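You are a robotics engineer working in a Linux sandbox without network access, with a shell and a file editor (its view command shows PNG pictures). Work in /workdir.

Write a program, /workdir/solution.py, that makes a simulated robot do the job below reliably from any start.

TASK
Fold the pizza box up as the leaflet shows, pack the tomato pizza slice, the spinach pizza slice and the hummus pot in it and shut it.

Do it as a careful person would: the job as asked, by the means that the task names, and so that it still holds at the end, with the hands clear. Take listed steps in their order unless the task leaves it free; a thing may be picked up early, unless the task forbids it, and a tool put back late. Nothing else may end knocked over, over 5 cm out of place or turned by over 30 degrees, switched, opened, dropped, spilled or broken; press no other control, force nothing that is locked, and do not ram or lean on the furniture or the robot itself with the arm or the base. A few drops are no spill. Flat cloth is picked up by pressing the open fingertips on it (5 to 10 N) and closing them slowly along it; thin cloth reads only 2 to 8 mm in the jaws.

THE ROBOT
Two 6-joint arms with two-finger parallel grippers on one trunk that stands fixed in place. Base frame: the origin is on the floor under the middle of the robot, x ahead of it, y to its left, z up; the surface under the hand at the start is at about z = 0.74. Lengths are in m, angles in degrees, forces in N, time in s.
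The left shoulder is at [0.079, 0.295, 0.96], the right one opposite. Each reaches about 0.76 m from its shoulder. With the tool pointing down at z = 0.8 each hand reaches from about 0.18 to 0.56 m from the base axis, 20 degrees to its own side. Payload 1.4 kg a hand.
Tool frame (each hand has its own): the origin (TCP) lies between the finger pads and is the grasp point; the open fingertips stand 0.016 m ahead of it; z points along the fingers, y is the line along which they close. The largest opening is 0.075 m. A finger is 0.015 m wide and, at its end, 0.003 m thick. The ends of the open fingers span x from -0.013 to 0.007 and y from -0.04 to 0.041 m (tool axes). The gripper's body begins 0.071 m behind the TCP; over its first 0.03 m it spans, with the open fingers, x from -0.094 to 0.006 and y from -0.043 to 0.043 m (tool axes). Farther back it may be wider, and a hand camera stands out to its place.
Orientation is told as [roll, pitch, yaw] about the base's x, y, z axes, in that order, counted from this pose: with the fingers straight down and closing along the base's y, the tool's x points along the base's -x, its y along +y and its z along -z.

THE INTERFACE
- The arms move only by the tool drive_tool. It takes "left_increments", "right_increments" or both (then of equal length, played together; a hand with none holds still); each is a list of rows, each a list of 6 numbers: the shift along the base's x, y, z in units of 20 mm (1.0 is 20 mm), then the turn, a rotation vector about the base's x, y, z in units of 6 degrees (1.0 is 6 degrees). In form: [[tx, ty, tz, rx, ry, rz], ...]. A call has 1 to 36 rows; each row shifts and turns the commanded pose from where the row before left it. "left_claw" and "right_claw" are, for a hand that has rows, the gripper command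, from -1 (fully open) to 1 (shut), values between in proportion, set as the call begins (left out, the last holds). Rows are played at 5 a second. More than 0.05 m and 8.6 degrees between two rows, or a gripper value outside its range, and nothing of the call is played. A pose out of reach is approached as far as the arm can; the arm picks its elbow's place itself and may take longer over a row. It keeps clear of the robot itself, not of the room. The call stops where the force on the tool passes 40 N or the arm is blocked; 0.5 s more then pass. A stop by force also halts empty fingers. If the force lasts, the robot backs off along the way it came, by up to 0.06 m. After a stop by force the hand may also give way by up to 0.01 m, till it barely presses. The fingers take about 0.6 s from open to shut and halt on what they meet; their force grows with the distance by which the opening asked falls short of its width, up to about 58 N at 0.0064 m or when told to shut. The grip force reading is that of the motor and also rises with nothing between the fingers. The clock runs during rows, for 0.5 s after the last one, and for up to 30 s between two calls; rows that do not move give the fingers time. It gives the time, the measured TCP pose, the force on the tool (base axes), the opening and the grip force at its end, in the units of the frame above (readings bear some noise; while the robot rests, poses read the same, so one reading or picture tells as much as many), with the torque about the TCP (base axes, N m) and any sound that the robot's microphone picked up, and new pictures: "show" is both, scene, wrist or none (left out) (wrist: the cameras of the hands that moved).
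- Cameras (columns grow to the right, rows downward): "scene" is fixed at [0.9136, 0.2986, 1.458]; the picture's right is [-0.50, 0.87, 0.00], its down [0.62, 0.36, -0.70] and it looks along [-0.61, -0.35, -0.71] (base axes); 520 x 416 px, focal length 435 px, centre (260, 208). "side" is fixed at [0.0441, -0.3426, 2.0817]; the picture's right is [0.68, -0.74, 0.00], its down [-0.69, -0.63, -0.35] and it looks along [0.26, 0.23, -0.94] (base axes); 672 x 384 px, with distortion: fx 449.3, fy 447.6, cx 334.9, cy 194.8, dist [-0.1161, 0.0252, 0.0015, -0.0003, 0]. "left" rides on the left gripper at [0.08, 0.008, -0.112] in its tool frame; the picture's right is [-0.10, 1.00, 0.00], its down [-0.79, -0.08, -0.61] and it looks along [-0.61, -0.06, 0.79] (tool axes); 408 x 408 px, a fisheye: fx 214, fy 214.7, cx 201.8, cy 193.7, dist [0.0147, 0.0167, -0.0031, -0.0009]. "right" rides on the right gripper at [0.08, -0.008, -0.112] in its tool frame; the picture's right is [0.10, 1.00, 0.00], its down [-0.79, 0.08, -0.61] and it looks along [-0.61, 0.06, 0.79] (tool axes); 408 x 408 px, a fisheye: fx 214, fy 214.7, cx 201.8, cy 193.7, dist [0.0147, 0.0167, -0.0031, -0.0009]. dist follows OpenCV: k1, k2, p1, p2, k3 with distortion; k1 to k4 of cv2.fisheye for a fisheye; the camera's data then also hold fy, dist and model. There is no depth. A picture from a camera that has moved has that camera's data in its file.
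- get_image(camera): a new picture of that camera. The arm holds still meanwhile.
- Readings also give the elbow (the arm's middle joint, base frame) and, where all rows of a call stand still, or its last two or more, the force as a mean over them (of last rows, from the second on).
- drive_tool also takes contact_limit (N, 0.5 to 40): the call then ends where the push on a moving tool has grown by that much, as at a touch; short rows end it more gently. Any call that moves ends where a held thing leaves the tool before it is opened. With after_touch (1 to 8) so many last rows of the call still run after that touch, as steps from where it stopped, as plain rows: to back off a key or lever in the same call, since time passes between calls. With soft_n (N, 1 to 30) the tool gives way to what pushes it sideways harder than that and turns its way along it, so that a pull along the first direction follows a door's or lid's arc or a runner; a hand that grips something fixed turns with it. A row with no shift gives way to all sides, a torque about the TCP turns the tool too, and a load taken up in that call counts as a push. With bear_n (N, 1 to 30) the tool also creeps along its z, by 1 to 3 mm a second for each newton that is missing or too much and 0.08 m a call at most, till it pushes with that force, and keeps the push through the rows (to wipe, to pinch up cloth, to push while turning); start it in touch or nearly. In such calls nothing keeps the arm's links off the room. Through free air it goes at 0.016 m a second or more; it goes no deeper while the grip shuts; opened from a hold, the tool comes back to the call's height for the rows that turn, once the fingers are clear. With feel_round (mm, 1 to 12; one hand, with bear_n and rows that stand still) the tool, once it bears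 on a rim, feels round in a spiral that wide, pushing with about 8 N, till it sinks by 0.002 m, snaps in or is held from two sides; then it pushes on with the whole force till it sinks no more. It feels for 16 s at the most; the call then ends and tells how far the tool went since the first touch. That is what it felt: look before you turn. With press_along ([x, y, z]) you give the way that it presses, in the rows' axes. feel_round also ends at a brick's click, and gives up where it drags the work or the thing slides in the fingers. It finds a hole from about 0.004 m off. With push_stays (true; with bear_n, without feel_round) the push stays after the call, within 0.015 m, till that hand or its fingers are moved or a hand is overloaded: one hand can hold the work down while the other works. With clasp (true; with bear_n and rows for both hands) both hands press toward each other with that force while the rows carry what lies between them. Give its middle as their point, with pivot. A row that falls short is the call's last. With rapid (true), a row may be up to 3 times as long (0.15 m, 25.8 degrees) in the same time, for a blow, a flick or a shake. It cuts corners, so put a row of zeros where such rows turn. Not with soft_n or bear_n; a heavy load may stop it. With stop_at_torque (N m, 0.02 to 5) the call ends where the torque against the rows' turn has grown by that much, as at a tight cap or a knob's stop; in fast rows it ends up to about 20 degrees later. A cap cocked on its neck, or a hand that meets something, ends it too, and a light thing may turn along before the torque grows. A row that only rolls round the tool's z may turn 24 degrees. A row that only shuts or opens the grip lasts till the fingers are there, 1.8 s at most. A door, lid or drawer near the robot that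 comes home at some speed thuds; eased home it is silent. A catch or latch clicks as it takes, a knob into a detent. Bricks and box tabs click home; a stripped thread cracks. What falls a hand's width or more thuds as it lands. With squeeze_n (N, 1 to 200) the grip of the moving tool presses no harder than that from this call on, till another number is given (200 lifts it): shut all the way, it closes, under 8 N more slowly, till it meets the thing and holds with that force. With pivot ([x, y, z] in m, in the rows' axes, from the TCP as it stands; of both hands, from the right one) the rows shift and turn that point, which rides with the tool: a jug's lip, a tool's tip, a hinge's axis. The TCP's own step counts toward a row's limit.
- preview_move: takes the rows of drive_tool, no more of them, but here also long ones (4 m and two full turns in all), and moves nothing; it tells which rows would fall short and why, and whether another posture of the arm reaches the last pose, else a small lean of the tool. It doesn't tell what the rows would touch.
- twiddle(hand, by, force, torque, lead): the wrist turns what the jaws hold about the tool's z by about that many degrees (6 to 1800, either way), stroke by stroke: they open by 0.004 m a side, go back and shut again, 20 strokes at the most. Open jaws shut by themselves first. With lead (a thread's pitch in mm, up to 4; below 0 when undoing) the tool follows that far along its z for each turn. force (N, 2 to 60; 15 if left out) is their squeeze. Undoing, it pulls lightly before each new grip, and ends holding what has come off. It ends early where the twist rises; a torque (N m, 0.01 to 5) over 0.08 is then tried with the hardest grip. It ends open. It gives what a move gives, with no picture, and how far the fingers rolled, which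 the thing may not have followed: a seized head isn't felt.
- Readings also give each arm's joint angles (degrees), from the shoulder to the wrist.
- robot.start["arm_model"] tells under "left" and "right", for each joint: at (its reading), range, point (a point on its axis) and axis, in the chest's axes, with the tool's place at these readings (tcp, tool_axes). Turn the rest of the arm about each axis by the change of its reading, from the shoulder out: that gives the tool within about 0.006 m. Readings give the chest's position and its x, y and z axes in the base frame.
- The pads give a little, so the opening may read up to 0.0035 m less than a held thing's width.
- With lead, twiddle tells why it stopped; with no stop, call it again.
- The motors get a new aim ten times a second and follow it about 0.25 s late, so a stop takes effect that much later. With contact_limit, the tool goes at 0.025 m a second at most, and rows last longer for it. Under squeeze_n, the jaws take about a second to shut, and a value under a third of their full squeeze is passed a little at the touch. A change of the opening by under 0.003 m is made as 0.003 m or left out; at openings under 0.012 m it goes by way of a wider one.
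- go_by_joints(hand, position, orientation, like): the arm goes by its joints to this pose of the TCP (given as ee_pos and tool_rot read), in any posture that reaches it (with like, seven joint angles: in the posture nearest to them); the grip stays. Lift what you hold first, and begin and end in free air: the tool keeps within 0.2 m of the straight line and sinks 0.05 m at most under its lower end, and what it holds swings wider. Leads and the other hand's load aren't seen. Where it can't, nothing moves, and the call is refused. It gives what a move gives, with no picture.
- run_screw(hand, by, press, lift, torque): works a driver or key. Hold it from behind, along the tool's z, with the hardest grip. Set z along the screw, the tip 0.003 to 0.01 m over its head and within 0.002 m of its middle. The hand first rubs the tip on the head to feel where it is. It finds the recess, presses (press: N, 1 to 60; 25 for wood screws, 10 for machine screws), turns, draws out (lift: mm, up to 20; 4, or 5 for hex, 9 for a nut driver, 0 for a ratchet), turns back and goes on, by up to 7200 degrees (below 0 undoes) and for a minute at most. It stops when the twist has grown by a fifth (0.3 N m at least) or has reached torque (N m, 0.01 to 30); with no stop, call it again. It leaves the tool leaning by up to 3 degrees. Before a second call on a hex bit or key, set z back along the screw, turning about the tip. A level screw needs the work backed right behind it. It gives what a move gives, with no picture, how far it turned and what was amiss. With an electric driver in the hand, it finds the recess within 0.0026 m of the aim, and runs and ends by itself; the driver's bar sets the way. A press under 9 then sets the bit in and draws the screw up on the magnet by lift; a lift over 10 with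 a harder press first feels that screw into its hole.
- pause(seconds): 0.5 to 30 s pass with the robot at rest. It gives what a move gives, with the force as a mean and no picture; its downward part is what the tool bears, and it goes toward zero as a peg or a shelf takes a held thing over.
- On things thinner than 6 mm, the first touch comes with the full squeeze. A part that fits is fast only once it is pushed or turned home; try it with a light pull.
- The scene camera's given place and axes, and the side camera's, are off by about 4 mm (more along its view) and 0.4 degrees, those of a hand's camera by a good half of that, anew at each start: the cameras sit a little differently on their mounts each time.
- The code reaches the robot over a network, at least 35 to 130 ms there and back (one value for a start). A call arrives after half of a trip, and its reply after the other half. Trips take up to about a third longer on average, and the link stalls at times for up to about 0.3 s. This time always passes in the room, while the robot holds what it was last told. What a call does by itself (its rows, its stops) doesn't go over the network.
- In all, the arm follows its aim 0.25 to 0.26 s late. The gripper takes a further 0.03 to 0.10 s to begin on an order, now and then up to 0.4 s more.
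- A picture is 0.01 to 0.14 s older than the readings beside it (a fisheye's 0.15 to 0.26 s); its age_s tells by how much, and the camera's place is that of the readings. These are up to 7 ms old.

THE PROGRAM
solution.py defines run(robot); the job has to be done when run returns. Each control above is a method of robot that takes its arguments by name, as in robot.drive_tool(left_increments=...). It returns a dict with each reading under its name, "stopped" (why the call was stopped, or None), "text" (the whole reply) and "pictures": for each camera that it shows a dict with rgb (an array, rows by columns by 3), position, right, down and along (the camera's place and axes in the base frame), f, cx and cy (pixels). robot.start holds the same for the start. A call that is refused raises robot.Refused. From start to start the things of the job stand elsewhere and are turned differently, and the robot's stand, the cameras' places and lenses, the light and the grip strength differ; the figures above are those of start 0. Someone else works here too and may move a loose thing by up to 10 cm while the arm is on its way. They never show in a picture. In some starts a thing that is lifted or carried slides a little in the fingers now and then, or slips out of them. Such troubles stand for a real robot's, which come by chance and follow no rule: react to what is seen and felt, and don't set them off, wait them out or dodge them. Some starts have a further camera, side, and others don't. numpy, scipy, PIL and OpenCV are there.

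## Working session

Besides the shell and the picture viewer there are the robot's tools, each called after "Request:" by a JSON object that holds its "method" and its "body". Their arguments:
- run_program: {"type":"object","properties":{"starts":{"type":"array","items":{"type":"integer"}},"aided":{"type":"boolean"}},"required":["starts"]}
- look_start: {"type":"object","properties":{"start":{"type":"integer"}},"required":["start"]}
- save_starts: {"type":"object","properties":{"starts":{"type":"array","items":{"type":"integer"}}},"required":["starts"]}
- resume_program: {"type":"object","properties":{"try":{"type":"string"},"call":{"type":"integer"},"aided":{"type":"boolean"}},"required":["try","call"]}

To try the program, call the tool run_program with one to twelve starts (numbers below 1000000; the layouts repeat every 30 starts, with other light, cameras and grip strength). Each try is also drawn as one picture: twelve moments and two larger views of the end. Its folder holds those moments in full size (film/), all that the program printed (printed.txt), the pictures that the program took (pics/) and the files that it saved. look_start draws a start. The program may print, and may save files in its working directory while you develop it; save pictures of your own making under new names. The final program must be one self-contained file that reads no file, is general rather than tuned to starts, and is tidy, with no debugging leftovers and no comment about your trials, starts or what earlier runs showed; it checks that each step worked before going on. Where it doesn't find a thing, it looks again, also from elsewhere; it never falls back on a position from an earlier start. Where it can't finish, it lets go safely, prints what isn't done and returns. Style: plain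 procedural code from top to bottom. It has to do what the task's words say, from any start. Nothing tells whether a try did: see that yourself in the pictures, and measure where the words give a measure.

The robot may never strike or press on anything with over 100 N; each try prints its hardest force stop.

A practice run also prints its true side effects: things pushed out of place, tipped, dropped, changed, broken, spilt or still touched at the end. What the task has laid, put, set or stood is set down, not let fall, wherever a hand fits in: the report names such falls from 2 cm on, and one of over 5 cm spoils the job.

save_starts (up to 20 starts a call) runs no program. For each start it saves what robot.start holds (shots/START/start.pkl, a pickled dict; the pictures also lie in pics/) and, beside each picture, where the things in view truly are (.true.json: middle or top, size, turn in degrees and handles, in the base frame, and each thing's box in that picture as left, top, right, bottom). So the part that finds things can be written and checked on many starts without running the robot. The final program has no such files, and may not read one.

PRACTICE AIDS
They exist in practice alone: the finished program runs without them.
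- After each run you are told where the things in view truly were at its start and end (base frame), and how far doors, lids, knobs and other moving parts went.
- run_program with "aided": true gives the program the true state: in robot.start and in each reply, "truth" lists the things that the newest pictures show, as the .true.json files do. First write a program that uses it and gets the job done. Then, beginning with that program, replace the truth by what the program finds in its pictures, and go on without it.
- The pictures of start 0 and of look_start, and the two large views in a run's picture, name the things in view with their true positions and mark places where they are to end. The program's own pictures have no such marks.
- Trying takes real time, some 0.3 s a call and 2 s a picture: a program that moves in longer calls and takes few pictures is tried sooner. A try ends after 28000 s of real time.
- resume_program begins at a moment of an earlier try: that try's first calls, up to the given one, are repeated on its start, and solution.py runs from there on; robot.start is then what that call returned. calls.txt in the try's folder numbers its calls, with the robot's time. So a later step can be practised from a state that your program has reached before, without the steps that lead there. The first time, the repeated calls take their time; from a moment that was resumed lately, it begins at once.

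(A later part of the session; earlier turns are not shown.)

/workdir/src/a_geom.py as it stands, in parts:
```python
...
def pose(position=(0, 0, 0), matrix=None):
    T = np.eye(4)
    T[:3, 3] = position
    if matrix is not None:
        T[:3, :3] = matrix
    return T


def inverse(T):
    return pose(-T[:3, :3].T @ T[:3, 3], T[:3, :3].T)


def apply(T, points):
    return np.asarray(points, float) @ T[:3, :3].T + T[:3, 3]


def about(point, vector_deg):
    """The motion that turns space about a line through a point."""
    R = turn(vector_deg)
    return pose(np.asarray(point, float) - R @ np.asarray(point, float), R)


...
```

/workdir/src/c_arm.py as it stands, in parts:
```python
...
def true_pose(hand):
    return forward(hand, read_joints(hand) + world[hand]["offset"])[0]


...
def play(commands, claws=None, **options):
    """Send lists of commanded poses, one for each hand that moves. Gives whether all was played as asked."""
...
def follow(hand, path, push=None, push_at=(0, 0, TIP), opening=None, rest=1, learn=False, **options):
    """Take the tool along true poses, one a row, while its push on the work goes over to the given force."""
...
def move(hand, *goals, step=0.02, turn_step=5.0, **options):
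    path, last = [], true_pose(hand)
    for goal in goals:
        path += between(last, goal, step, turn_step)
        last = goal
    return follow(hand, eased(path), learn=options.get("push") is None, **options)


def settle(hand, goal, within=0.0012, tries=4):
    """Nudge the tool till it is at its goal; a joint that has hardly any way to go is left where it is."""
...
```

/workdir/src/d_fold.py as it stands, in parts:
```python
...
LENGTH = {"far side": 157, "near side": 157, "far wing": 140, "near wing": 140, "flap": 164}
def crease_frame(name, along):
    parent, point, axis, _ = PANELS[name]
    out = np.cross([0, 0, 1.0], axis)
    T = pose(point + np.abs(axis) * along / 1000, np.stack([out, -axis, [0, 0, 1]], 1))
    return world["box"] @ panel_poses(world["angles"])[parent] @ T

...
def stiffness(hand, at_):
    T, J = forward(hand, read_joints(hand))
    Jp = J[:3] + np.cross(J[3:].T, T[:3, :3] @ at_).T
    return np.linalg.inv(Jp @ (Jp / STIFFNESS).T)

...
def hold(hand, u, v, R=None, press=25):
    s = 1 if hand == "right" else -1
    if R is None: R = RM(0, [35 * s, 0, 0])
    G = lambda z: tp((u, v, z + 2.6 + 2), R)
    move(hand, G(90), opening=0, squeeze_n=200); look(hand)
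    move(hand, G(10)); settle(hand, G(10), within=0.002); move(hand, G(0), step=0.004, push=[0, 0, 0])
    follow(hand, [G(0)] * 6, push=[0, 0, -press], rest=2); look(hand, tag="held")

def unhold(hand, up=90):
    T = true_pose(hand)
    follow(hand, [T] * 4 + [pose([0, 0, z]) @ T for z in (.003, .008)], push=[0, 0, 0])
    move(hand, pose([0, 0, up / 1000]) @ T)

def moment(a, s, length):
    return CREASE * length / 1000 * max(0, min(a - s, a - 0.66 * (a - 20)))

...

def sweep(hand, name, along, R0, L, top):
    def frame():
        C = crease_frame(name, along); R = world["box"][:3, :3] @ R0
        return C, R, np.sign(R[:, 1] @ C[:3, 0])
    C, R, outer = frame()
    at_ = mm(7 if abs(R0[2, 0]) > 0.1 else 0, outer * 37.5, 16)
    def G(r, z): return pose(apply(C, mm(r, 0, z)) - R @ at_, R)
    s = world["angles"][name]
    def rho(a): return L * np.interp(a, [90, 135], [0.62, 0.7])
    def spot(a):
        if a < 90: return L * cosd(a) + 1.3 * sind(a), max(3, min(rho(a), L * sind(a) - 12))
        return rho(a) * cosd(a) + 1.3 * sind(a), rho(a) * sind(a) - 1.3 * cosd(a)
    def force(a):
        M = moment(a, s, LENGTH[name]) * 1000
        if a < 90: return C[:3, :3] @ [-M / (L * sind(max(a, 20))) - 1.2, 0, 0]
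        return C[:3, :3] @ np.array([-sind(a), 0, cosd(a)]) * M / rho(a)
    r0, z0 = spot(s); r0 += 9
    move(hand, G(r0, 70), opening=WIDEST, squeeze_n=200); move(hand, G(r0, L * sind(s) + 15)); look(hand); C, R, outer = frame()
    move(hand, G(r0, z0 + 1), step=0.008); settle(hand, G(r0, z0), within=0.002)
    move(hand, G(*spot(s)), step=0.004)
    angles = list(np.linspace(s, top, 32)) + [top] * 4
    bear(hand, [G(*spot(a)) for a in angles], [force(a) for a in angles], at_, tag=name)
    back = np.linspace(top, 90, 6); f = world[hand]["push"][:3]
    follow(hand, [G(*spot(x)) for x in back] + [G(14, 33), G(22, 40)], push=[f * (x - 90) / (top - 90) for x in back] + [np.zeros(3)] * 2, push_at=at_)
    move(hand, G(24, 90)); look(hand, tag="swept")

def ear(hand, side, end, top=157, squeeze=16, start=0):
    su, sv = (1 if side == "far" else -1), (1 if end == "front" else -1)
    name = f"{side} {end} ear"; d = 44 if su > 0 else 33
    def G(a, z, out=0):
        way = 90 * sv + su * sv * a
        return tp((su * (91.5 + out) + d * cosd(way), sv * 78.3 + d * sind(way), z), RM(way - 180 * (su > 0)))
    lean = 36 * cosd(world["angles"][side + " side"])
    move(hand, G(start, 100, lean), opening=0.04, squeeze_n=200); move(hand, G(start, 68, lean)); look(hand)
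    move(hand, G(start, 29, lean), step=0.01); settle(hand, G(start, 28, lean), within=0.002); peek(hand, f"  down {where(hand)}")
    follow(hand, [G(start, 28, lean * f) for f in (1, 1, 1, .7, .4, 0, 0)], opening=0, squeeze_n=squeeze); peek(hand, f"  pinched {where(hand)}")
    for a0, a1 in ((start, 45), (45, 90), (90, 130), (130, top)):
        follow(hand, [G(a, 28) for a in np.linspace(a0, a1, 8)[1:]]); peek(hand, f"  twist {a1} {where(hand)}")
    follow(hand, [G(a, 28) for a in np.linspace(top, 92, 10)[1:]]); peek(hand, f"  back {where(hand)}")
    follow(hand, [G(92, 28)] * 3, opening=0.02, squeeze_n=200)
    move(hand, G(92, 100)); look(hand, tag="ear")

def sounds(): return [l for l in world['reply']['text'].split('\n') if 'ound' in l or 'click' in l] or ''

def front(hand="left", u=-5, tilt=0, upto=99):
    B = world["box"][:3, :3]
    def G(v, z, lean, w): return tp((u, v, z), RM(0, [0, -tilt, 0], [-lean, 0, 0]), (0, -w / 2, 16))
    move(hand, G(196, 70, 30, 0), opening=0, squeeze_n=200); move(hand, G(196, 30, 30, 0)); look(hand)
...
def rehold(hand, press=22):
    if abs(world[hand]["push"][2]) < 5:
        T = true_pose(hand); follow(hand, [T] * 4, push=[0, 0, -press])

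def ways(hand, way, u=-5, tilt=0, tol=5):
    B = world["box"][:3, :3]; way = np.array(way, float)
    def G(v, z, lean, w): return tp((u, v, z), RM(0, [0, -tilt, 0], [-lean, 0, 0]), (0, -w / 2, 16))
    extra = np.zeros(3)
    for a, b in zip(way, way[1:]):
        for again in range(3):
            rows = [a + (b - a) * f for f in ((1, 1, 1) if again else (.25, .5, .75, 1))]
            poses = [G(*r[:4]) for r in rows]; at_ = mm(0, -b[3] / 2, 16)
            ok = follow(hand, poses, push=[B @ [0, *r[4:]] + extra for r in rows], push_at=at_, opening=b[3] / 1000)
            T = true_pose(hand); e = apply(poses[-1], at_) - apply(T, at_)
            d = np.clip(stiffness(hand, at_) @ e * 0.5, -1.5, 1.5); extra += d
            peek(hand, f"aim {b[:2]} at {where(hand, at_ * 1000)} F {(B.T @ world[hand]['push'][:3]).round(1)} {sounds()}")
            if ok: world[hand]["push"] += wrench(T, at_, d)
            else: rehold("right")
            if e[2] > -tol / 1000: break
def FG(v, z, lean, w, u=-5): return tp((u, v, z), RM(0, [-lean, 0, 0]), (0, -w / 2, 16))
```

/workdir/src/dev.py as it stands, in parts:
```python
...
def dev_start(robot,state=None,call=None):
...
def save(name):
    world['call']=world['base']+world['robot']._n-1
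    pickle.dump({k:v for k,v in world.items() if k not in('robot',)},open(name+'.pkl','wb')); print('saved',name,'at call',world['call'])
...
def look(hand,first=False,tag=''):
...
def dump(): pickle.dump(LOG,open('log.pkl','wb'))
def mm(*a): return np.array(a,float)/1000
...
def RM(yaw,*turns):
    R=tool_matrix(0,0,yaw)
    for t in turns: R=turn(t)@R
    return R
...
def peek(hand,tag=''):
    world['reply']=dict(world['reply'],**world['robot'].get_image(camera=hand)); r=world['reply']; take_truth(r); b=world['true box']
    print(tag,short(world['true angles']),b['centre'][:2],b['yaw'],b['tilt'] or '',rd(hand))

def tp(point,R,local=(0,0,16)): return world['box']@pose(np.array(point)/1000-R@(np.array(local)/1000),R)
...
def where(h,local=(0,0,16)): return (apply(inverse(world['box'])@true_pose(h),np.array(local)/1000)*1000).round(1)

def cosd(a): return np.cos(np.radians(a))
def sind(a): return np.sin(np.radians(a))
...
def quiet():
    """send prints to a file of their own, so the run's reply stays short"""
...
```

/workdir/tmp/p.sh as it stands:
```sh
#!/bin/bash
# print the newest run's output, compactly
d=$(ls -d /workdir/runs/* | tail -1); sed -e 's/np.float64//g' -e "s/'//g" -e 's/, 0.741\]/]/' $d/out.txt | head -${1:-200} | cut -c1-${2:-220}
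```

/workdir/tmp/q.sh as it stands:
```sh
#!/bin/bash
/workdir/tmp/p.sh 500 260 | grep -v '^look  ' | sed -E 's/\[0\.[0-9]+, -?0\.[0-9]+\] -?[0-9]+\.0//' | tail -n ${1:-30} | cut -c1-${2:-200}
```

```bash
cd /workdir; python3 - <<'E'
s=open('/workdir/src/d_fold.py').read()
i=s.index('def sweep('); j=s.index('def ear(')
s=s[:i]+'''def sweep(hand, name, along, R0, L, top, extra_moment=lambda a: 0):
    def frame():
        C = crease_frame(name, along); R = world["box"][:3, :3] @ R0
        return C, R, np.sign(R[:, 1] @ C[:3, 0])
    C, R, outer = frame()
    at_ = mm(7 if abs(R0[2, 0]) > 0.1 else 0, outer * 37.5, 16)
    def G(r, z): return pose(apply(C, mm(r, 0, z)) - R @ at_, R)
    def here(): return apply(inverse(C) @ true_pose(hand), at_)[[0, 2]] * 1000
    s = world["angles"][name]
    r0 = L * cosd(s) + 9
    move(hand, G(r0, 70), opening=WIDEST, squeeze_n=200); move(hand, G(r0, L * sind(s) + 15)); look(hand); C, R, outer = frame()
    move(hand, G(r0, 2.5), step=0.008); settle(hand, G(r0, 1.5), within=0.002)
    follow(hand, [G(r, 1.5) for r in np.linspace(r0, r0 - 9, 4)] + [G(r0 - 9, 1.5)] * 4, push=C[:3, :3] @ [-3, 0, 0], push_at=at_)
    peek(hand, f"touch {here().round(1)}")
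    deep = L * sind(s + 2) - here()[1]
    def spot(a):
        if a < 90: return np.array([L * cosd(a) + 1.3 * sind(a), L * sind(a) - deep])
        return (L - deep) * np.array([cosd(a), sind(a)]) + 1.3 * np.array([sind(a), -cosd(a)])
    extra = 0
    def force(a):
        f = (moment(a, s, LENGTH[name]) + extra_moment(a)) * 1000 / (L if a < 90 else L - deep) + extra
        return C[:3, :3] @ (np.array([-sind(a), 0, cosd(a)]) * f - np.array([cosd(a), 0, sind(a)]) * np.interp(a, [30, 80], [3.5, 0.7]))
    a0 = s
    for a1 in list(np.linspace(s, top, 9)[1:]) + [top] * 2:
        angles = np.linspace(a0, a1, 5)[1:]; a0 = a1
        if not follow(hand, [G(*spot(a)) for a in angles], push=[force(a) for a in angles], push_at=at_): raise SystemExit
        t = C[:3, :3] @ [-sind(a1), 0, cosd(a1)]; short_ = (spot(a1) - here()) @ [-sind(a1), cosd(a1)] / 1000
        extra += np.clip(0.6 * short_ / (t @ np.linalg.inv(stiffness(hand, at_)) @ t), -1.5, 1.5)
        peek(hand, f"{name} {a1:.0f} at {here().round(1)} short {short_ * 1000:.1f} F {np.linalg.norm(world[hand]['push'][:3]):.1f}")
    back = np.linspace(top, 95, 6); f = world[hand]["push"][:3]
    follow(hand, [G(*spot(x)) for x in back] + [G(14, 42), G(22, 46)], push=[f * (x - 95) / (top - 95) for x in back] + [np.zeros(3)] * 2, push_at=at_)
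    move(hand, G(24, 90)); look(hand, tag="swept")

'''+s[j:]
s=s.replace("def ear(hand, side, end, top=157, squeeze=16, start=0):","def ear(hand, side, end, top=159, squeeze=16, start=0, z=31):")
s=s.replace('''    lean = 36 * cosd(world["angles"][side + " side"])''','''    lean = 36 * cosd(world["angles"][side + " side"]) + d * sind(start - world["angles"].get(name, 0))''')
s=s.replace("opening=0.04, squeeze_n=200); move(hand, G(start, 68","opening=0.05, squeeze_n=200); move(hand, G(start, 68").replace("G(start, 29, lean)","G(start, z + 1, lean)").replace(", 28, lean",", z, lean").replace("G(a, 28)","G(a, z)").replace("G(92, 28)","G(92, z)")
s=s.replace("((start, 45), (45, 90), (90, 130), (130, top))","((start, 55), (55, 110), (110, top))")
open('/workdir/src/d_fold.py','w').write(s)
E
grep -n "sweep\|hold" runs/028_start28/solution.py
cat > solution.py <<'E'
import sys; sys.path.insert(0,'/workdir/src')
from d_fold import *
print=quiet()
def run(robot):
    dev_start(robot,'/workdir/runs/028_start28/lifted.pkl')
    ears=lambda a: np.interp(a,[133,142],[0,0.15])
    move('right',tp((-110,-100,110),RM(90,[28,0,0])))
    hold('left',10,50); sweep('right','near side',-35,RM(90,[28,0,0]),49,158,ears)
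    unhold('left'); hold('left',-50,50); sweep('right','far side',-35,RM(90,[28,0,0]),49,158,ears); save('sides')
    dump()
E
```

```text
11:    hold('left',10,50)
12:    sweep('right','near side',-35,RM(90,[28,0,0]),49,139)
14:    unhold('left',40); hold('left',-50,50)
15:    sweep('right','far side',-35,RM(90,[28,0,0]),49,139); save('sides')
```

Request:
{"method": "resume_program", "body": {"try": "028_start28", "call": 155, "aided": true}}

```text
start 28: the program ran to its end; ended at 337 s after 81 calls; force stops 0; side effects: pz box is still touched; picture: runs/037_start28/film.png
truly, at the start (base frame, m): pizza box middle [0.387, -0.124, 0.741], turned -176.0 degrees; tomato pizza slice middle [0.326, 0.181, 0.748], turned -153.0 degrees; pizza box inside top [0.387, -0.126, 0.743], turned -176.0 degrees; spinach pizza slice middle [0.573, 0.091, 0.748], turned 11.0 degrees; hummus pot middle [0.711, 0.115, 0.75], turned -168.0 degrees; pizza box right side middle [0.271, -0.133, 0.741], turned to 0.0 degrees (shut 90.0, open 0.0); burner body middle [0.463, 0.58, 0.788], turned -90.0 degrees; pizza box right front ear middle [0.263, -0.026, 0.741], turned to -0.0 degrees (shut 90.0, open 0.0); small flame crown middle [0.298, 0.412, 0.75], turned -90.0 degrees; pizza box front wall middle [0.379, -0.018, 0.741], turned to -0.0 degrees (shut 90.0, open 0.0); pizza box wall top middle [0.377, 0.01, 0.741], turned to -0.0 degrees (shut 90.0, open 0.0); pizza box right back ear middle [0.28, -0.238, 0.741], turned to 0.0 degrees (shut 90.0, open 0.0); pizza box back wall middle [0.395, -0.23, 0.741], turned to -0.0 degrees (shut 90.0, open 0.0); pizza box inner wall middle [0.375, 0.037, 0.741], turned to 0.0 degrees (shut 90.0, open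 0.0); enamel ring middle [0.408, 0.377, 0.747], turned -90.0 degrees; small enamel disc middle [0.298, 0.34, 0.747], turned -90.0 degrees
truly, at the end (base frame, m): pizza box middle [0.383, -0.128, 0.741], turned -175.0 degrees; tomato pizza slice middle [0.326, 0.181, 0.748], turned -153.0 degrees; pizza box inside top [0.383, -0.13, 0.743], turned -175.0 degrees; spinach pizza slice middle [0.573, 0.091, 0.748], turned 11.0 degrees; hummus pot middle [0.711, 0.115, 0.75], turned -168.0 degrees; pizza box front wall middle [0.374, -0.022, 0.741], turned to 0.0 degrees (shut 90.0, open 0.0); pizza box right side middle [0.292, -0.135, 0.766], turned to 91.4 degrees (shut 90.0, open 0.0); pizza box right front ear middle [0.267, -0.036, 0.766], turned to -37.0 degrees (shut 90.0, open 0.0); pizza box left side middle [0.476, -0.121, 0.766], turned to 86.6 degrees (shut 90.0, open 0.0); pizza box wall top middle [0.372, 0.006, 0.742], turned to 0.1 degrees (shut 90.0, open 0.0); pizza box left back ear middle [0.491, -0.225, 0.766], turned to -13.4 degrees (shut 90.0, open 0.0); pizza box inner wall middle [0.37, 0.032, 0.747], turned to 13.5 degrees (shut 90.0, open 0.0); pizza box back wall middle [0.392, -0.234, 0.742], turned to 0.1 degrees (shut 90.0, open 0.0); pizza box left front ear middle [0.474, -0.014, 0.766], turned to -13.4 degrees (shut 90.0, open 0.0); pizza box right back ear middle [0.284, -0.237, 0.766], turned to -37.0 degrees (shut 90.0, open 0.0); pizza box left lid wing middle [0.505, -0.329, 0.746], turned to 13.0 degrees (shut 90.0, open 0.0)
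truly, parts that move: pizza box right side turns from 90 (shut) to 0 (open) degrees: 0 at the start, 0 to 159.5 on the way, 91.4 at the end; pizza box right front ear turns from 90 (shut) to 0 (open) degrees: -0 at the start, -73.7 to -0 on the way, -37 at the end; pizza box front wall turns from 90 (shut) to 0 (open) degrees: -0 at the start, -0.3 to 0.1 on the way, 0 at the end; pizza box wall top turns from 90 (shut) to 0 (open) degrees: -0 at the start, -0.6 to 7.2 on the way, 0.1 at the end; pizza box right back ear turns from 90 (shut) to 0 (open) degrees: 0 at the start, -73.6 to 0.1 on the way, -37 at the end; pizza box back wall turns from 90 (shut) to 0 (open) degrees: -0 at the start, -0.1 to 0.1 on the way, 0.1 at the end; pizza box inner wall turns from 90 (shut) to 0 (open) degrees: 0 at the start, 0 to 38.2 on the way, 13.5 at the end; pizza box right lid wing turns from 90 (shut) to 0 (open) degrees: 0 at the start, 0 to 31.5 on the way, 11.7 at the end
```

```bash
cd /workdir; tmp/q.sh 34 170
```

```text
look held left 195 / 215 corr [ 1.5 -3.8  5.7] tips [[10.2, 50.2, 4.5], [10.2, 50.2, 4.5]] {}  0 F [-2.0, 1.9, 21.9] g 43.2
touch [45.8  3.2] {}   w 75.1 g 1.0 F [-6.9, -1.6, 2.5]
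near side 34 at [40.6 14.1] short 0.5 F 3.6 {ns: 29}   w 75.1 g 0.7 F [-4.7, 2.2, -5.6]
near side 51 at [34. 24.] short 3.4 F 3.5 {ns: 43}   w 75.1 g 1.2 F [-5.9, 0.7, -5.7]
near side 69 at [24.5 32.5] short 6.0 F 3.8 {ns: 59}   w 75.1 g 0.9 F [-11.7, 0.3, 0.8]
near side 87 at [-0.2 39.6] short -4.2 F 4.5 {ns: 89}   w 75.1 g 0.7 F [-8.0, -0.5, 3.7]
near side 105 at [-19.6  36.2] short -11.1 F 6.1 {ns: 117}   w 75.1 g 0.7 F [-9.6, 0.5, 2.5]
near side 122 at [-28.2  30.8] short -8.6 F 6.0 {ns: 133}   w 75.1 g 0.8 F [-8.7, 0.0, 4.1]
near side 140 at [-32.9  26.6] short -1.9 F 9.2 {ns: 141, nfe: -13, nbe: -13}   w 75.1 g 1.3 F [-9.6, -2.4, 10.8]
near side 158 at [-35.6  22.7] short 6.4 F 10.4 {ns: 148, nfe: -31, nbe: -31}   w 75.1 g 1.1 F [-5.7, -1.2, 16.2]
near side 158 at [-37.6  18.3] short 1.6 F 11.9 {ns: 156, nfe: -61, nbe: -61}   w 75.1 g 0.7 F [-3.2, -1.2, 12.9]
near side 158 at [-38.8  16. ] short -1.0 F 12.3 {ns: 160, nfe: -74, nbe: -74}   w 75.1 g 1.1 F [-3.1, -1.7, 12.7]
look swept right 146 / 165 corr [-0.   0.   0.3] tips [[-38.9, -28.3, 95.5], [-113.7, -28.4, 94.6]] {ns: 92, nfe: -37, nbe: -37}  0 F [-0.3, 0.3, -4.5] g 0.0
look held left 201 / 226 corr [ 3.8 -6.4  7.3] tips [[-48.0, 50.2, 3.9], [-48.0, 50.2, 3.9]] {}  0 F [-0.5, 0.1, 21.3] g 43.1
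touch [44.8  3.1] {}   w 74.8 g 0.0 F [5.6, 0.4, 0.7]
far side 34 at [40.9 11.1] short 3.1 F 3.6 {fs: 26}   w 75.1 g 0.7 F [10.5, 0.1, -3.7]
far side 51 at [33.9 21.9] short 4.6 F 4.1 {fs: 42}   w 75.1 g 0.8 F [12.9, 0.7, -3.4]
far side 69 at [19.4 32.5] short 1.2 F 4.8 {fs: 62}   w 75.1 g 1.1 F [9.4, 0.2, -2.1]
far side 87 at [-1.4 36. ] short -5.2 F 5.3 {fs: 87}   w 75.1 g 1.4 F [9.5, -0.4, 0.6]
far side 105 at [-29.5  28. ] short -22.7 F 6.8 {fs: 132}   w 75.1 g 0.5 F [5.8, -0.3, 0.2]
far side 122 at [-31.5  26.7] short -13.6 F 6.2 {fs: 135, fbe: -2, ffe: -2}   w 75.1 g 0.8 F [9.0, -0.2, 1.9]
far side 140 at [-34.5  24. ] short -4.9 F 9.4 {fs: 140, fbe: -9, ffe: -9}   w 75.1 g 0.6 F [9.5, -1.4, 6.0]
far side 158 at [-37.2  18.3] short 1.7 F 10.5 {fs: 146, fbe: -26, ffe: -26}   w 74.8 g 0.2 F [2.4, -1.9, 16.6]
far side 158 at [-36.2  18.4] short 2.2 F 10.7 {fs: 147, fbe: -28, ffe: -28}   w 74.8 g 0.1 F [0.6, -1.9, 14.6]
far side 158 at [-36.6  18.2] short 1.9 F 10.9 {fbe: -30, ffe: -30}   w 75.1 g 0.7 F [0.1, -1.9, 15.2]
look swept right 121 / 148 corr [-0.5  1.8 -0.3] tips [[114.5, -26.3, 90.7], [39.7, -26.5, 91.4]] {fs: 87, fbe: -13, ffe: -13}  0 F [-0.3, 1.3, -3.3] g 0.0
saved sides at call 236
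```

```bash
cd /workdir; cat > solution.py <<'E'
import sys; sys.path.insert(0,'/workdir/src')
from d_fold import *
print=quiet()
def run(robot):
    dev_start(robot,'/workdir/runs/037_start28/sides.pkl')
    move('right',tp((0,-130,120),RM(90,[28,0,0])))
    unhold('left',70); hold('left',55,172,RM(0,[-42,0,0]),press=16)
    move('right',tp((90,-120,110),RM(90)))
    ear('right','far','back',start=-10); ear('right','near','back',start=-15)
    ear('right','near','front',start=-25); ear('right','far','front',start=10)
    move('right',tp((-10,-35,110),RM(0,[17,0,0])))
    hold('right',-10,-35,RM(0,[17,0,0]),press=22)
    unhold('left',40); save('prefront')
    front(upto=5)
    ways('left',[(168,39.5,30,0,-2,0),(150,50,30,0,-2.5,0),(128,58,30,0,-3,0),(102,68,30,20,-3,-1),(80,72,33,35,-3.5,-2),(68,70,35,40,-5,-5),(58,62,35,40,-4,-7),(55,52,33,38,-3,-8),(56,44,22,33,-3,-8),(57,36,8,29,-2,-9),(59,27,0,26,-1,-10),(63,20,0,21,0,-10),(68,16,0,16,1,-10),(73,14,0,10,1,-10)],tol=4)
    save('rolled')
    T = true_pose('left')
    follow('left', [T] * 4); follow('left', [T] * 4, opening=0.035, squeeze_n=200); peek('left',"opened")
    move('left', pose([0, 0, 0.07]) @ T); peek('left','up')
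    dump()
E
python3 - <<'E'
s=open('/workdir/src/d_fold.py').read()
s=s.replace("            if e[2] > -tol / 1000: break\n","            if e[2] > -tol / 1000: break\n        if e[2] < -0.012: print('stuck'); return\n")
open('/workdir/src/d_fold.py','w').write(s)
E
```

```text
(no output)
```

Request:
{"method": "resume_program", "body": {"try": "037_start28", "call": 236, "aided": true}}

```text
start 28: the program ran to its end; ended at 540 s after 144 calls; force stops 0; side effects: pz box is still touched; picture: runs/038_start28/film.png
truly, at the start (base frame, m): pizza box middle [0.387, -0.124, 0.741], turned -176.0 degrees; tomato pizza slice middle [0.326, 0.181, 0.748], turned -153.0 degrees; pizza box inside top [0.387, -0.126, 0.743], turned -176.0 degrees; spinach pizza slice middle [0.573, 0.091, 0.748], turned 11.0 degrees; hummus pot middle [0.711, 0.115, 0.75], turned -168.0 degrees; pizza box right side middle [0.271, -0.133, 0.741], turned to 0.0 degrees (shut 90.0, open 0.0); burner body middle [0.463, 0.58, 0.788], turned -90.0 degrees; pizza box right front ear middle [0.263, -0.026, 0.741], turned to -0.0 degrees (shut 90.0, open 0.0); small flame crown middle [0.298, 0.412, 0.75], turned -90.0 degrees; pizza box front wall middle [0.379, -0.018, 0.741], turned to -0.0 degrees (shut 90.0, open 0.0); pizza box wall top middle [0.377, 0.01, 0.741], turned to -0.0 degrees (shut 90.0, open 0.0); pizza box right back ear middle [0.28, -0.238, 0.741], turned to 0.0 degrees (shut 90.0, open 0.0); pizza box back wall middle [0.395, -0.23, 0.741], turned to -0.0 degrees (shut 90.0, open 0.0); pizza box inner wall middle [0.375, 0.037, 0.741], turned to 0.0 degrees (shut 90.0, open 0.0); enamel ring middle [0.408, 0.377, 0.747], turned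 -90.0 degrees; small enamel disc middle [0.298, 0.34, 0.747], turned -90.0 degrees
truly, at the end (base frame, m): pizza box middle [0.393, -0.13, 0.741], turned -172.0 degrees; tomato pizza slice middle [0.326, 0.181, 0.748], turned -153.0 degrees; pizza box inside top [0.393, -0.132, 0.743], turned -172.0 degrees; spinach pizza slice middle [0.573, 0.091, 0.748], turned 11.0 degrees; hummus pot middle [0.711, 0.115, 0.75], turned -168.0 degrees; pizza box inner wall middle [0.38, -0.041, 0.796], turned to 76.2 degrees (shut 90.0, open 0.0); pizza box wall top middle [0.377, -0.019, 0.784], turned to 29.7 degrees (shut 90.0, open 0.0); pizza box right back ear middle [0.34, -0.22, 0.767], turned to 82.5 degrees (shut 90.0, open 0.0); pizza box back wall middle [0.408, -0.235, 0.742], turned to 0.2 degrees (shut 90.0, open 0.0); pizza box front wall middle [0.379, -0.034, 0.761], turned to 51.9 degrees (shut 90.0, open 0.0); pizza box right side middle [0.301, -0.143, 0.766], turned to 88.5 degrees (shut 90.0, open 0.0); pizza box left back ear middle [0.469, -0.202, 0.767], turned to 81.8 degrees (shut 90.0, open 0.0); pizza box right front ear middle [0.319, -0.06, 0.767], turned to 86.2 degrees (shut 90.0, open 0.0); pizza box left front ear middle [0.444, -0.041, 0.768], turned to 84.8 degrees (shut 90.0, open 0.0); pizza box left side middle [0.485, -0.117, 0.766], turned to 86.7 degrees (shut 90.0, open 0.0); pizza box lid middle [0.422, -0.335, 0.742], turned to -0.2 degrees (shut 90.0, open 0.0)
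truly, parts that move: pizza box right side turns from 90 (shut) to 0 (open) degrees: 0 at the start, 0 to 159.5 on the way, 88.5 at the end; pizza box right front ear turns from 90 (shut) to 0 (open) degrees: -0 at the start, -73.7 to 158.1 on the way, 86.2 at the end; pizza box front wall turns from 90 (shut) to 0 (open) degrees: -0 at the start, -3.8 to 90.5 on the way, 51.9 at the end; pizza box wall top turns from 90 (shut) to 0 (open) degrees: -0 at the start, -4.3 to 55.4 on the way, 29.7 at the end; pizza box right back ear turns from 90 (shut) to 0 (open) degrees: 0 at the start, -73.6 to 158.1 on the way, 82.5 at the end; pizza box back wall turns from 90 (shut) to 0 (open) degrees: -0 at the start, -1.1 to 0.9 on the way, 0.2 at the end; pizza box inner wall turns from 90 (shut) to 0 (open) degrees: 0 at the start, 0 to 133.1 on the way, 76.2 at the end; pizza box right lid wing turns from 90 (shut) to 0 (open) degrees: 11.7 at the start, 11.7 to 11.7 on the way, 11.7 at the end
```

```bash
cd /workdir; tmp/p.sh 500 260 | grep "look ear\|twist 159\|pinched" | cut -c1-170; tmp/q.sh 26 170
```

```text
  pinched [  97.8 -119.1   27.4] {} [0.383, -0.127] -175.0  w 16.2 g 0.1 F [4.9, 0.7, -1.8]
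  twist 159 [ 72.2 -33.3  28.8] {fbe: 156} [0.383, -0.127] -175.0 1 w 2.6 g 19.3 F [0.6, 0.6, -0.5]
look ear right 209 / 242 corr [ 3.3 -0.5 -0.2] tips [[50.2, -86.6, 97.8], [51.0, -66.0, 97.5]] {fs: 87, fbe: 82} [0.383, -0.127, 0.744] -175.0 0 F [0.9, 0.6, -3.1] g 0.0
  pinched [-100.4 -108.8   30.1] {nbe: -25} [0.383, -0.127] -175.0  w 17.7 g 0.2 F [-5.5, -1.0, 0.5]
  twist 159 [-77.9 -44.9  31.5] {nbe: 158} [0.381, -0.127] -176.0 1 w 2.3 g 22.3 F [5.2, 2.7, -0.8]
look ear right 254 / 281 corr [-0.6  2.3 -0.4] tips [[-54.7, -85.9, 101.0], [-55.6, -65.6, 100.9]] {nbe: 83} [0.381, -0.127, 0.743] -176.0 1 F [0.1, 0.5, -3.8] g 0.1
  pinched [-106.2  108.4   31.2] {nfe: -32} [0.381, -0.127] -176.0 1 w 17.4 g 0.1 F [-4.5, -4.5, 1.8]
  twist 159 [-79.4  46.4  30.3] {nfe: 158, back: -1} [0.381, -0.127] -176.0  w 2.3 g 25.5 F [3.2, 3.4, -2.3]
look ear right 152 / 164 corr [3.4 0.1 1. ] tips [[-55.6, 66.9, 100.1], [-54.9, 87.2, 100.1]] {nfe: 82} [0.381, -0.127, 0.743] -176.0 0 F [0.1, 0.2, -3.9] g 0.0
  pinched [ 84.4 120.   26.7] {ffe: 6} [0.381, -0.127] -176.0  w 16.5 g 0.0 F [8.8, 5.0, -1.9]
  twist 159 [78.  42.1 26.5] {ffe: 149} [0.392, -0.13] -172.0 1 w 2.9 g 24.9 F [3.5, 3.5, 0.2]
look ear right 99 / 126 corr [ 0.   2.  -2.4] tips [[42.3, 68.2, 94.4], [43.0, 88.8, 94.2]] {fs: 85, ffe: 78} [0.392, -0.13, 0.744] -172.0 1 F [2.8, 1.5, -3.1] g 0.1
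saved prefront at call 332
down [ -6.  196.2   3.5] {}   w 0.0 g 43.5 F [0.2, 0.4, 2.6]
aim [183.   3.] at [ -5.7 185.4   2.8] F [ 0.  -1.5 -0.4]  {inner: 10}   w 0.0 g 43.2 F [-6.4, 5.4, 3.9]
aim [179.  15.] at [ -5.2 183.9  11.2] F [-0.1 -2.4 -0.1]  {top: 1, inner: 15}   w 0.0 g 42.9 F [0.3, 3.8, -4.0]
aim [174.  29.] at [ -5.1 178.   27.6] F [-0.2 -3.4 -0.3]  {front: 3, top: 6, inner: 24}   w 0.0 g 43.4 F [0.7, 4.7, -3.4]
aim [168.   39.5] at [ -5.3 170.9  39.4] F [-0.2 -4.3 -0.7]  {front: 6, top: 10, inner: 30}   w 0.0 g 42.9 F [-0.1, 5.8, -3.0]
aim [150.  50.] at [ -5.4 155.2  49. ] F [-0.  -2.5  0. ]  {top: 14, inner: 49}   w 0.0 g 42.9 F [-6.0, 8.5, 3.0]
aim [128.  58.] at [ -4.8 127.6  58.6] F [-0.  -3.8 -0.5]  {front: 22, inner: 67}   w 0.0 g 42.9 F [-6.1, 7.5, 2.0]
aim [102.  68.] at [-4.6 97.3 71.3] F [-0.  -3.8 -1.6]  {ns: 87, nfe: 84, front: 48, top: 13, inner: 71, fs: 83, ffe: 81}   w 20.0 g 0.1 F [-6.9, 8.2, 2.3]
aim [80. 72.] at [-4.9 73.2 75.1] F [ 0.  -3.9 -2.6]  {nfe: 87, front: 69, top: 11, inner: 67, fs: 81, ffe: 85}   w 34.8 g 0.0 F [-5.6, 6.5, 4.7]
aim [68. 70.] at [-5.  60.5 71.2] F [ 0.  -4.3 -5.2]  {nfe: 88, front: 79, inner: 70, ffe: 87}   w 40.0 g 0.5 F [-1.4, 2.3, 5.7]
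aim [58. 62.] at [-4.2 57.6 55.5] F [ 0.  -1.7 -6.3]  {front: 81, inner: 93}   w 40.0 g 0.6 F [-3.6, 4.4, 6.5]
aim [55. 52.] at [-4.6 57.3 49.3] F [-0.2  0.3 -6. ]  {front: 82, inner: 102, fs: 84, ffe: 88}   w 37.4 g 1.8 F [-3.6, 3.1, 6.6]
aim [56. 44.] at [-4.5 56.9 40. ] F [-0.3  0.2 -5.8]  {nfe: 89, front: 87, inner: 118, fs: 86, ffe: 89}   w 31.6 g 1.2 F [-5.2, 5.0, 5.9]
stopped: stopped in row 4 (left hand): the held thing left the tool; the commanded pose is now the measured one []
aim [57. 36.] at [-4.2 55.6 35.1] F [0. 0. 0.]  {front: 89, top: 9, inner: 127}   w 28.7 g 1.2 F [-0.4, 0.3, 1.2]
aim [59. 27.] at [-5.2 59.9 23.8] F [-0.4  2.7 -6.8]  {front: 90, top: 14, inner: 133, fs: 88}   w 27.5 g 1.4 F [-6.6, 5.9, 6.5]
stopped: stopped in row 4 (left hand): the held thing left the tool; the commanded pose is now the measured one []
aim [63. 20.] at [-3.6 64.  18. ] F [0. 0. 0.]  {ns: 88, top: 33, inner: 127}   w 21.7 g 1.1 F [0.8, 0.0, 0.3]
stopped: stopped in row 3 (left hand): the held thing left the tool; the commanded pose is now the measured one []
aim [68. 16.] at [-3.8 68.7 18.1] F [0. 0. 0.]  {top: 43, inner: 125}   w 15.7 g 8.4 F [-0.8, -0.5, -0.1]
stopped: stopped in row 4 (left hand): the held thing left the tool; the commanded pose is now the measured one []
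aim [73. 14.] at [-3.7 74.4 16.8] F [0. 0. 0.]  {top: 55, inner: 121, fs: 88}   w 10.7 g 5.4 F [-1.6, 2.5, 0.1]
saved rolled at call 375
opened {front: 89, top: 43, inner: 113}   w 34.8 g 0.2 F [4.7, -6.1, -0.8]
up {nfe: 86, front: 52, top: 30, inner: 76, fs: 87, ffe: 85}   w 34.8 g 0.0 F [-0.1, 1.0, -3.5]
```

```bash
cd /workdir; cat > solution.py <<'E'
import sys; sys.path.insert(0,'/workdir/src')
from d_fold import *
print=quiet()
def run(robot):
    dev_start(robot,'/workdir/runs/038_start28/rolled.pkl')
    hand='left'; rehold('right')
    def st(tag): peek(hand, f"{tag} {where(hand)} {sounds()}")
    play({hand: [world[hand]["command"]] * 5}, {hand: 0}, squeeze_n=12); st("closed")
    T0=true_pose(hand); B=world['box']
    for f in (8,14,19,24):
        follow(hand,[T0]*4,push=[0,0,-f]); st(f'press {f}'); rehold('right')
    for lean in (4,8,12,16,20):
        T=about(apply(B,mm(0,83,51)),B[:3,0]*lean)@T0
        follow(hand,[T]*4,push=[0,0,-18]); st(f'lean {lean}'); rehold('right')
        if world['true angles']['top']>84: break
    T = true_pose('left')
    follow('left', [T] * 4); follow('left', [T] * 4, opening=0.035, squeeze_n=200); peek('left',"opened")
    move('left', pose([0, 0, 0.07]) @ T); peek('left','up'); save('front')
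    dump()
E
```

```text
(no output)
```

Request:
{"method": "resume_program", "body": {"try": "038_start28", "call": 375, "aided": true}}

```text
start 28: the program ran to its end; ended at 560 s after 25 calls; force stops 0; side effects: pz box is still touched; pz box inner is still touched; picture: runs/039_start28/film.png
truly, at the start (base frame, m): pizza box middle [0.387, -0.124, 0.741], turned -176.0 degrees; tomato pizza slice middle [0.326, 0.181, 0.748], turned -153.0 degrees; pizza box inside top [0.387, -0.126, 0.743], turned -176.0 degrees; spinach pizza slice middle [0.573, 0.091, 0.748], turned 11.0 degrees; hummus pot middle [0.711, 0.115, 0.75], turned -168.0 degrees; pizza box right side middle [0.271, -0.133, 0.741], turned to 0.0 degrees (shut 90.0, open 0.0); burner body middle [0.463, 0.58, 0.788], turned -90.0 degrees; pizza box right front ear middle [0.263, -0.026, 0.741], turned to -0.0 degrees (shut 90.0, open 0.0); small flame crown middle [0.298, 0.412, 0.75], turned -90.0 degrees; pizza box front wall middle [0.379, -0.018, 0.741], turned to -0.0 degrees (shut 90.0, open 0.0); pizza box wall top middle [0.377, 0.01, 0.741], turned to -0.0 degrees (shut 90.0, open 0.0); pizza box right back ear middle [0.28, -0.238, 0.741], turned to 0.0 degrees (shut 90.0, open 0.0); pizza box back wall middle [0.395, -0.23, 0.741], turned to -0.0 degrees (shut 90.0, open 0.0); pizza box inner wall middle [0.375, 0.037, 0.741], turned to 0.0 degrees (shut 90.0, open 0.0); enamel ring middle [0.408, 0.377, 0.747], turned -90.0 degrees; small enamel disc middle [0.298, 0.34, 0.747], turned -90.0 degrees
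truly, at the end (base frame, m): pizza box middle [0.393, -0.131, 0.741], turned -172.0 degrees; tomato pizza slice middle [0.326, 0.181, 0.748], turned -153.0 degrees; pizza box inside top [0.393, -0.133, 0.743], turned -172.0 degrees; spinach pizza slice middle [0.573, 0.091, 0.748], turned 11.0 degrees; hummus pot middle [0.711, 0.115, 0.75], turned -168.0 degrees; pizza box inner wall middle [0.38, -0.044, 0.792], turned to 79.8 degrees (shut 90.0, open 0.0); pizza box wall top middle [0.377, -0.021, 0.784], turned to 34.9 degrees (shut 90.0, open 0.0); pizza box front wall middle [0.379, -0.035, 0.761], turned to 52.6 degrees (shut 90.0, open 0.0); pizza box right back ear middle [0.34, -0.221, 0.767], turned to 82.4 degrees (shut 90.0, open 0.0); pizza box back wall middle [0.408, -0.236, 0.742], turned to 0.3 degrees (shut 90.0, open 0.0); pizza box right front ear middle [0.319, -0.061, 0.767], turned to 86.4 degrees (shut 90.0, open 0.0); pizza box right side middle [0.302, -0.144, 0.766], turned to 88.7 degrees (shut 90.0, open 0.0); pizza box left back ear middle [0.47, -0.203, 0.767], turned to 81.8 degrees (shut 90.0, open 0.0); pizza box left front ear middle [0.444, -0.042, 0.768], turned to 85.1 degrees (shut 90.0, open 0.0); pizza box left side middle [0.485, -0.118, 0.766], turned to 87.0 degrees (shut 90.0, open 0.0); pizza box lid middle [0.423, -0.336, 0.742], turned to -0.3 degrees (shut 90.0, open 0.0)
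truly, parts that move: pizza box right side turns from 90 (shut) to 0 (open) degrees: 0 at the start, 0 to 91.4 on the way, 88.7 at the end; pizza box right front ear turns from 90 (shut) to 0 (open) degrees: -0 at the start, -37 to 158.1 on the way, 86.4 at the end; pizza box front wall turns from 90 (shut) to 0 (open) degrees: -0 at the start, -3.8 to 90.6 on the way, 52.6 at the end; pizza box wall top turns from 90 (shut) to 0 (open) degrees: -0 at the start, -4.3 to 60.6 on the way, 34.9 at the end; pizza box right back ear turns from 90 (shut) to 0 (open) degrees: 0 at the start, -37 to 158.1 on the way, 82.4 at the end; pizza box back wall turns from 90 (shut) to 0 (open) degrees: -0 at the start, -1.1 to 0.9 on the way, 0.3 at the end; pizza box inner wall turns from 90 (shut) to 0 (open) degrees: 0 at the start, 0 to 133.1 on the way, 79.8 at the end; pizza box left side turns from 90 (shut) to 0 (open) degrees: 86.6 at the start, 81.3 to 90.9 on the way, 87 at the end
```

```bash
cd /workdir; tmp/q.sh 26 200
```

```text
closed [-3.6 80.2 16.8]  {ns: 89, nfe: 90, front: 91, top: 58, nbe: 82, inner: 121, fs: 89, fbe: 82, ffe: 90, fw: 13, nw: 12, flap: 16}   w 8.7 g 18.2 F [-2.0, 2.7, 0.2]
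press 8 [-3.  80.4 15.2]  {}   w 8.7 g 19.0 F [0.7, -2.2, 6.2]
press 14 [-3.3 80.8 14.3]  {}   w 8.7 g 18.5 F [-1.9, 0.3, 10.7]
press 19 [-3.3 80.9 13.3]  {top: 60, inner: 120}   w 8.7 g 18.5 F [0.7, -1.9, 15.2]
press 24 [-3.5 81.3 12.5]  {}   w 8.7 g 18.7 F [-1.3, 0.3, 20.0]
lean 4 [-5.4 79.7 12.8]  {}   w 9.3 g 21.8 F [-3.7, 5.2, 16.5]
lean 8 [-5.5 79.7 12.7]  {inner: 119}   w 10.7 g 29.2 F [-7.0, 9.8, 15.1]
lean 12 [-4.6 79.8 12.5]  {top: 61}   w 12.2 g 12.4 F [5.3, -2.7, 13.6]
lean 16 [-4.5 80.4 11.6]  {}   w 13.0 g 12.4 F [6.1, -3.8, 14.1]
lean 20 [-4.2 81.  10.8]  {}   w 14.2 g 12.2 F [6.0, -4.4, 14.6]
opened {front: 89, top: 43, inner: 114}   w 35.1 g 0.5 F [0.3, -1.6, 0.6]
stopped: None [left hand out of reach, approached as far as the arm can: row 6 (row 6: joint 4 at its end (1 is at the shoulder); short by 0.005 m and 0.0 degrees)]
up {nfe: 86, front: 53, top: 35, inner: 80, fs: 87, ffe: 85}   w 34.8 g 0.1 F [-4.8, 4.3, -2.0]
saved front at call 400
```

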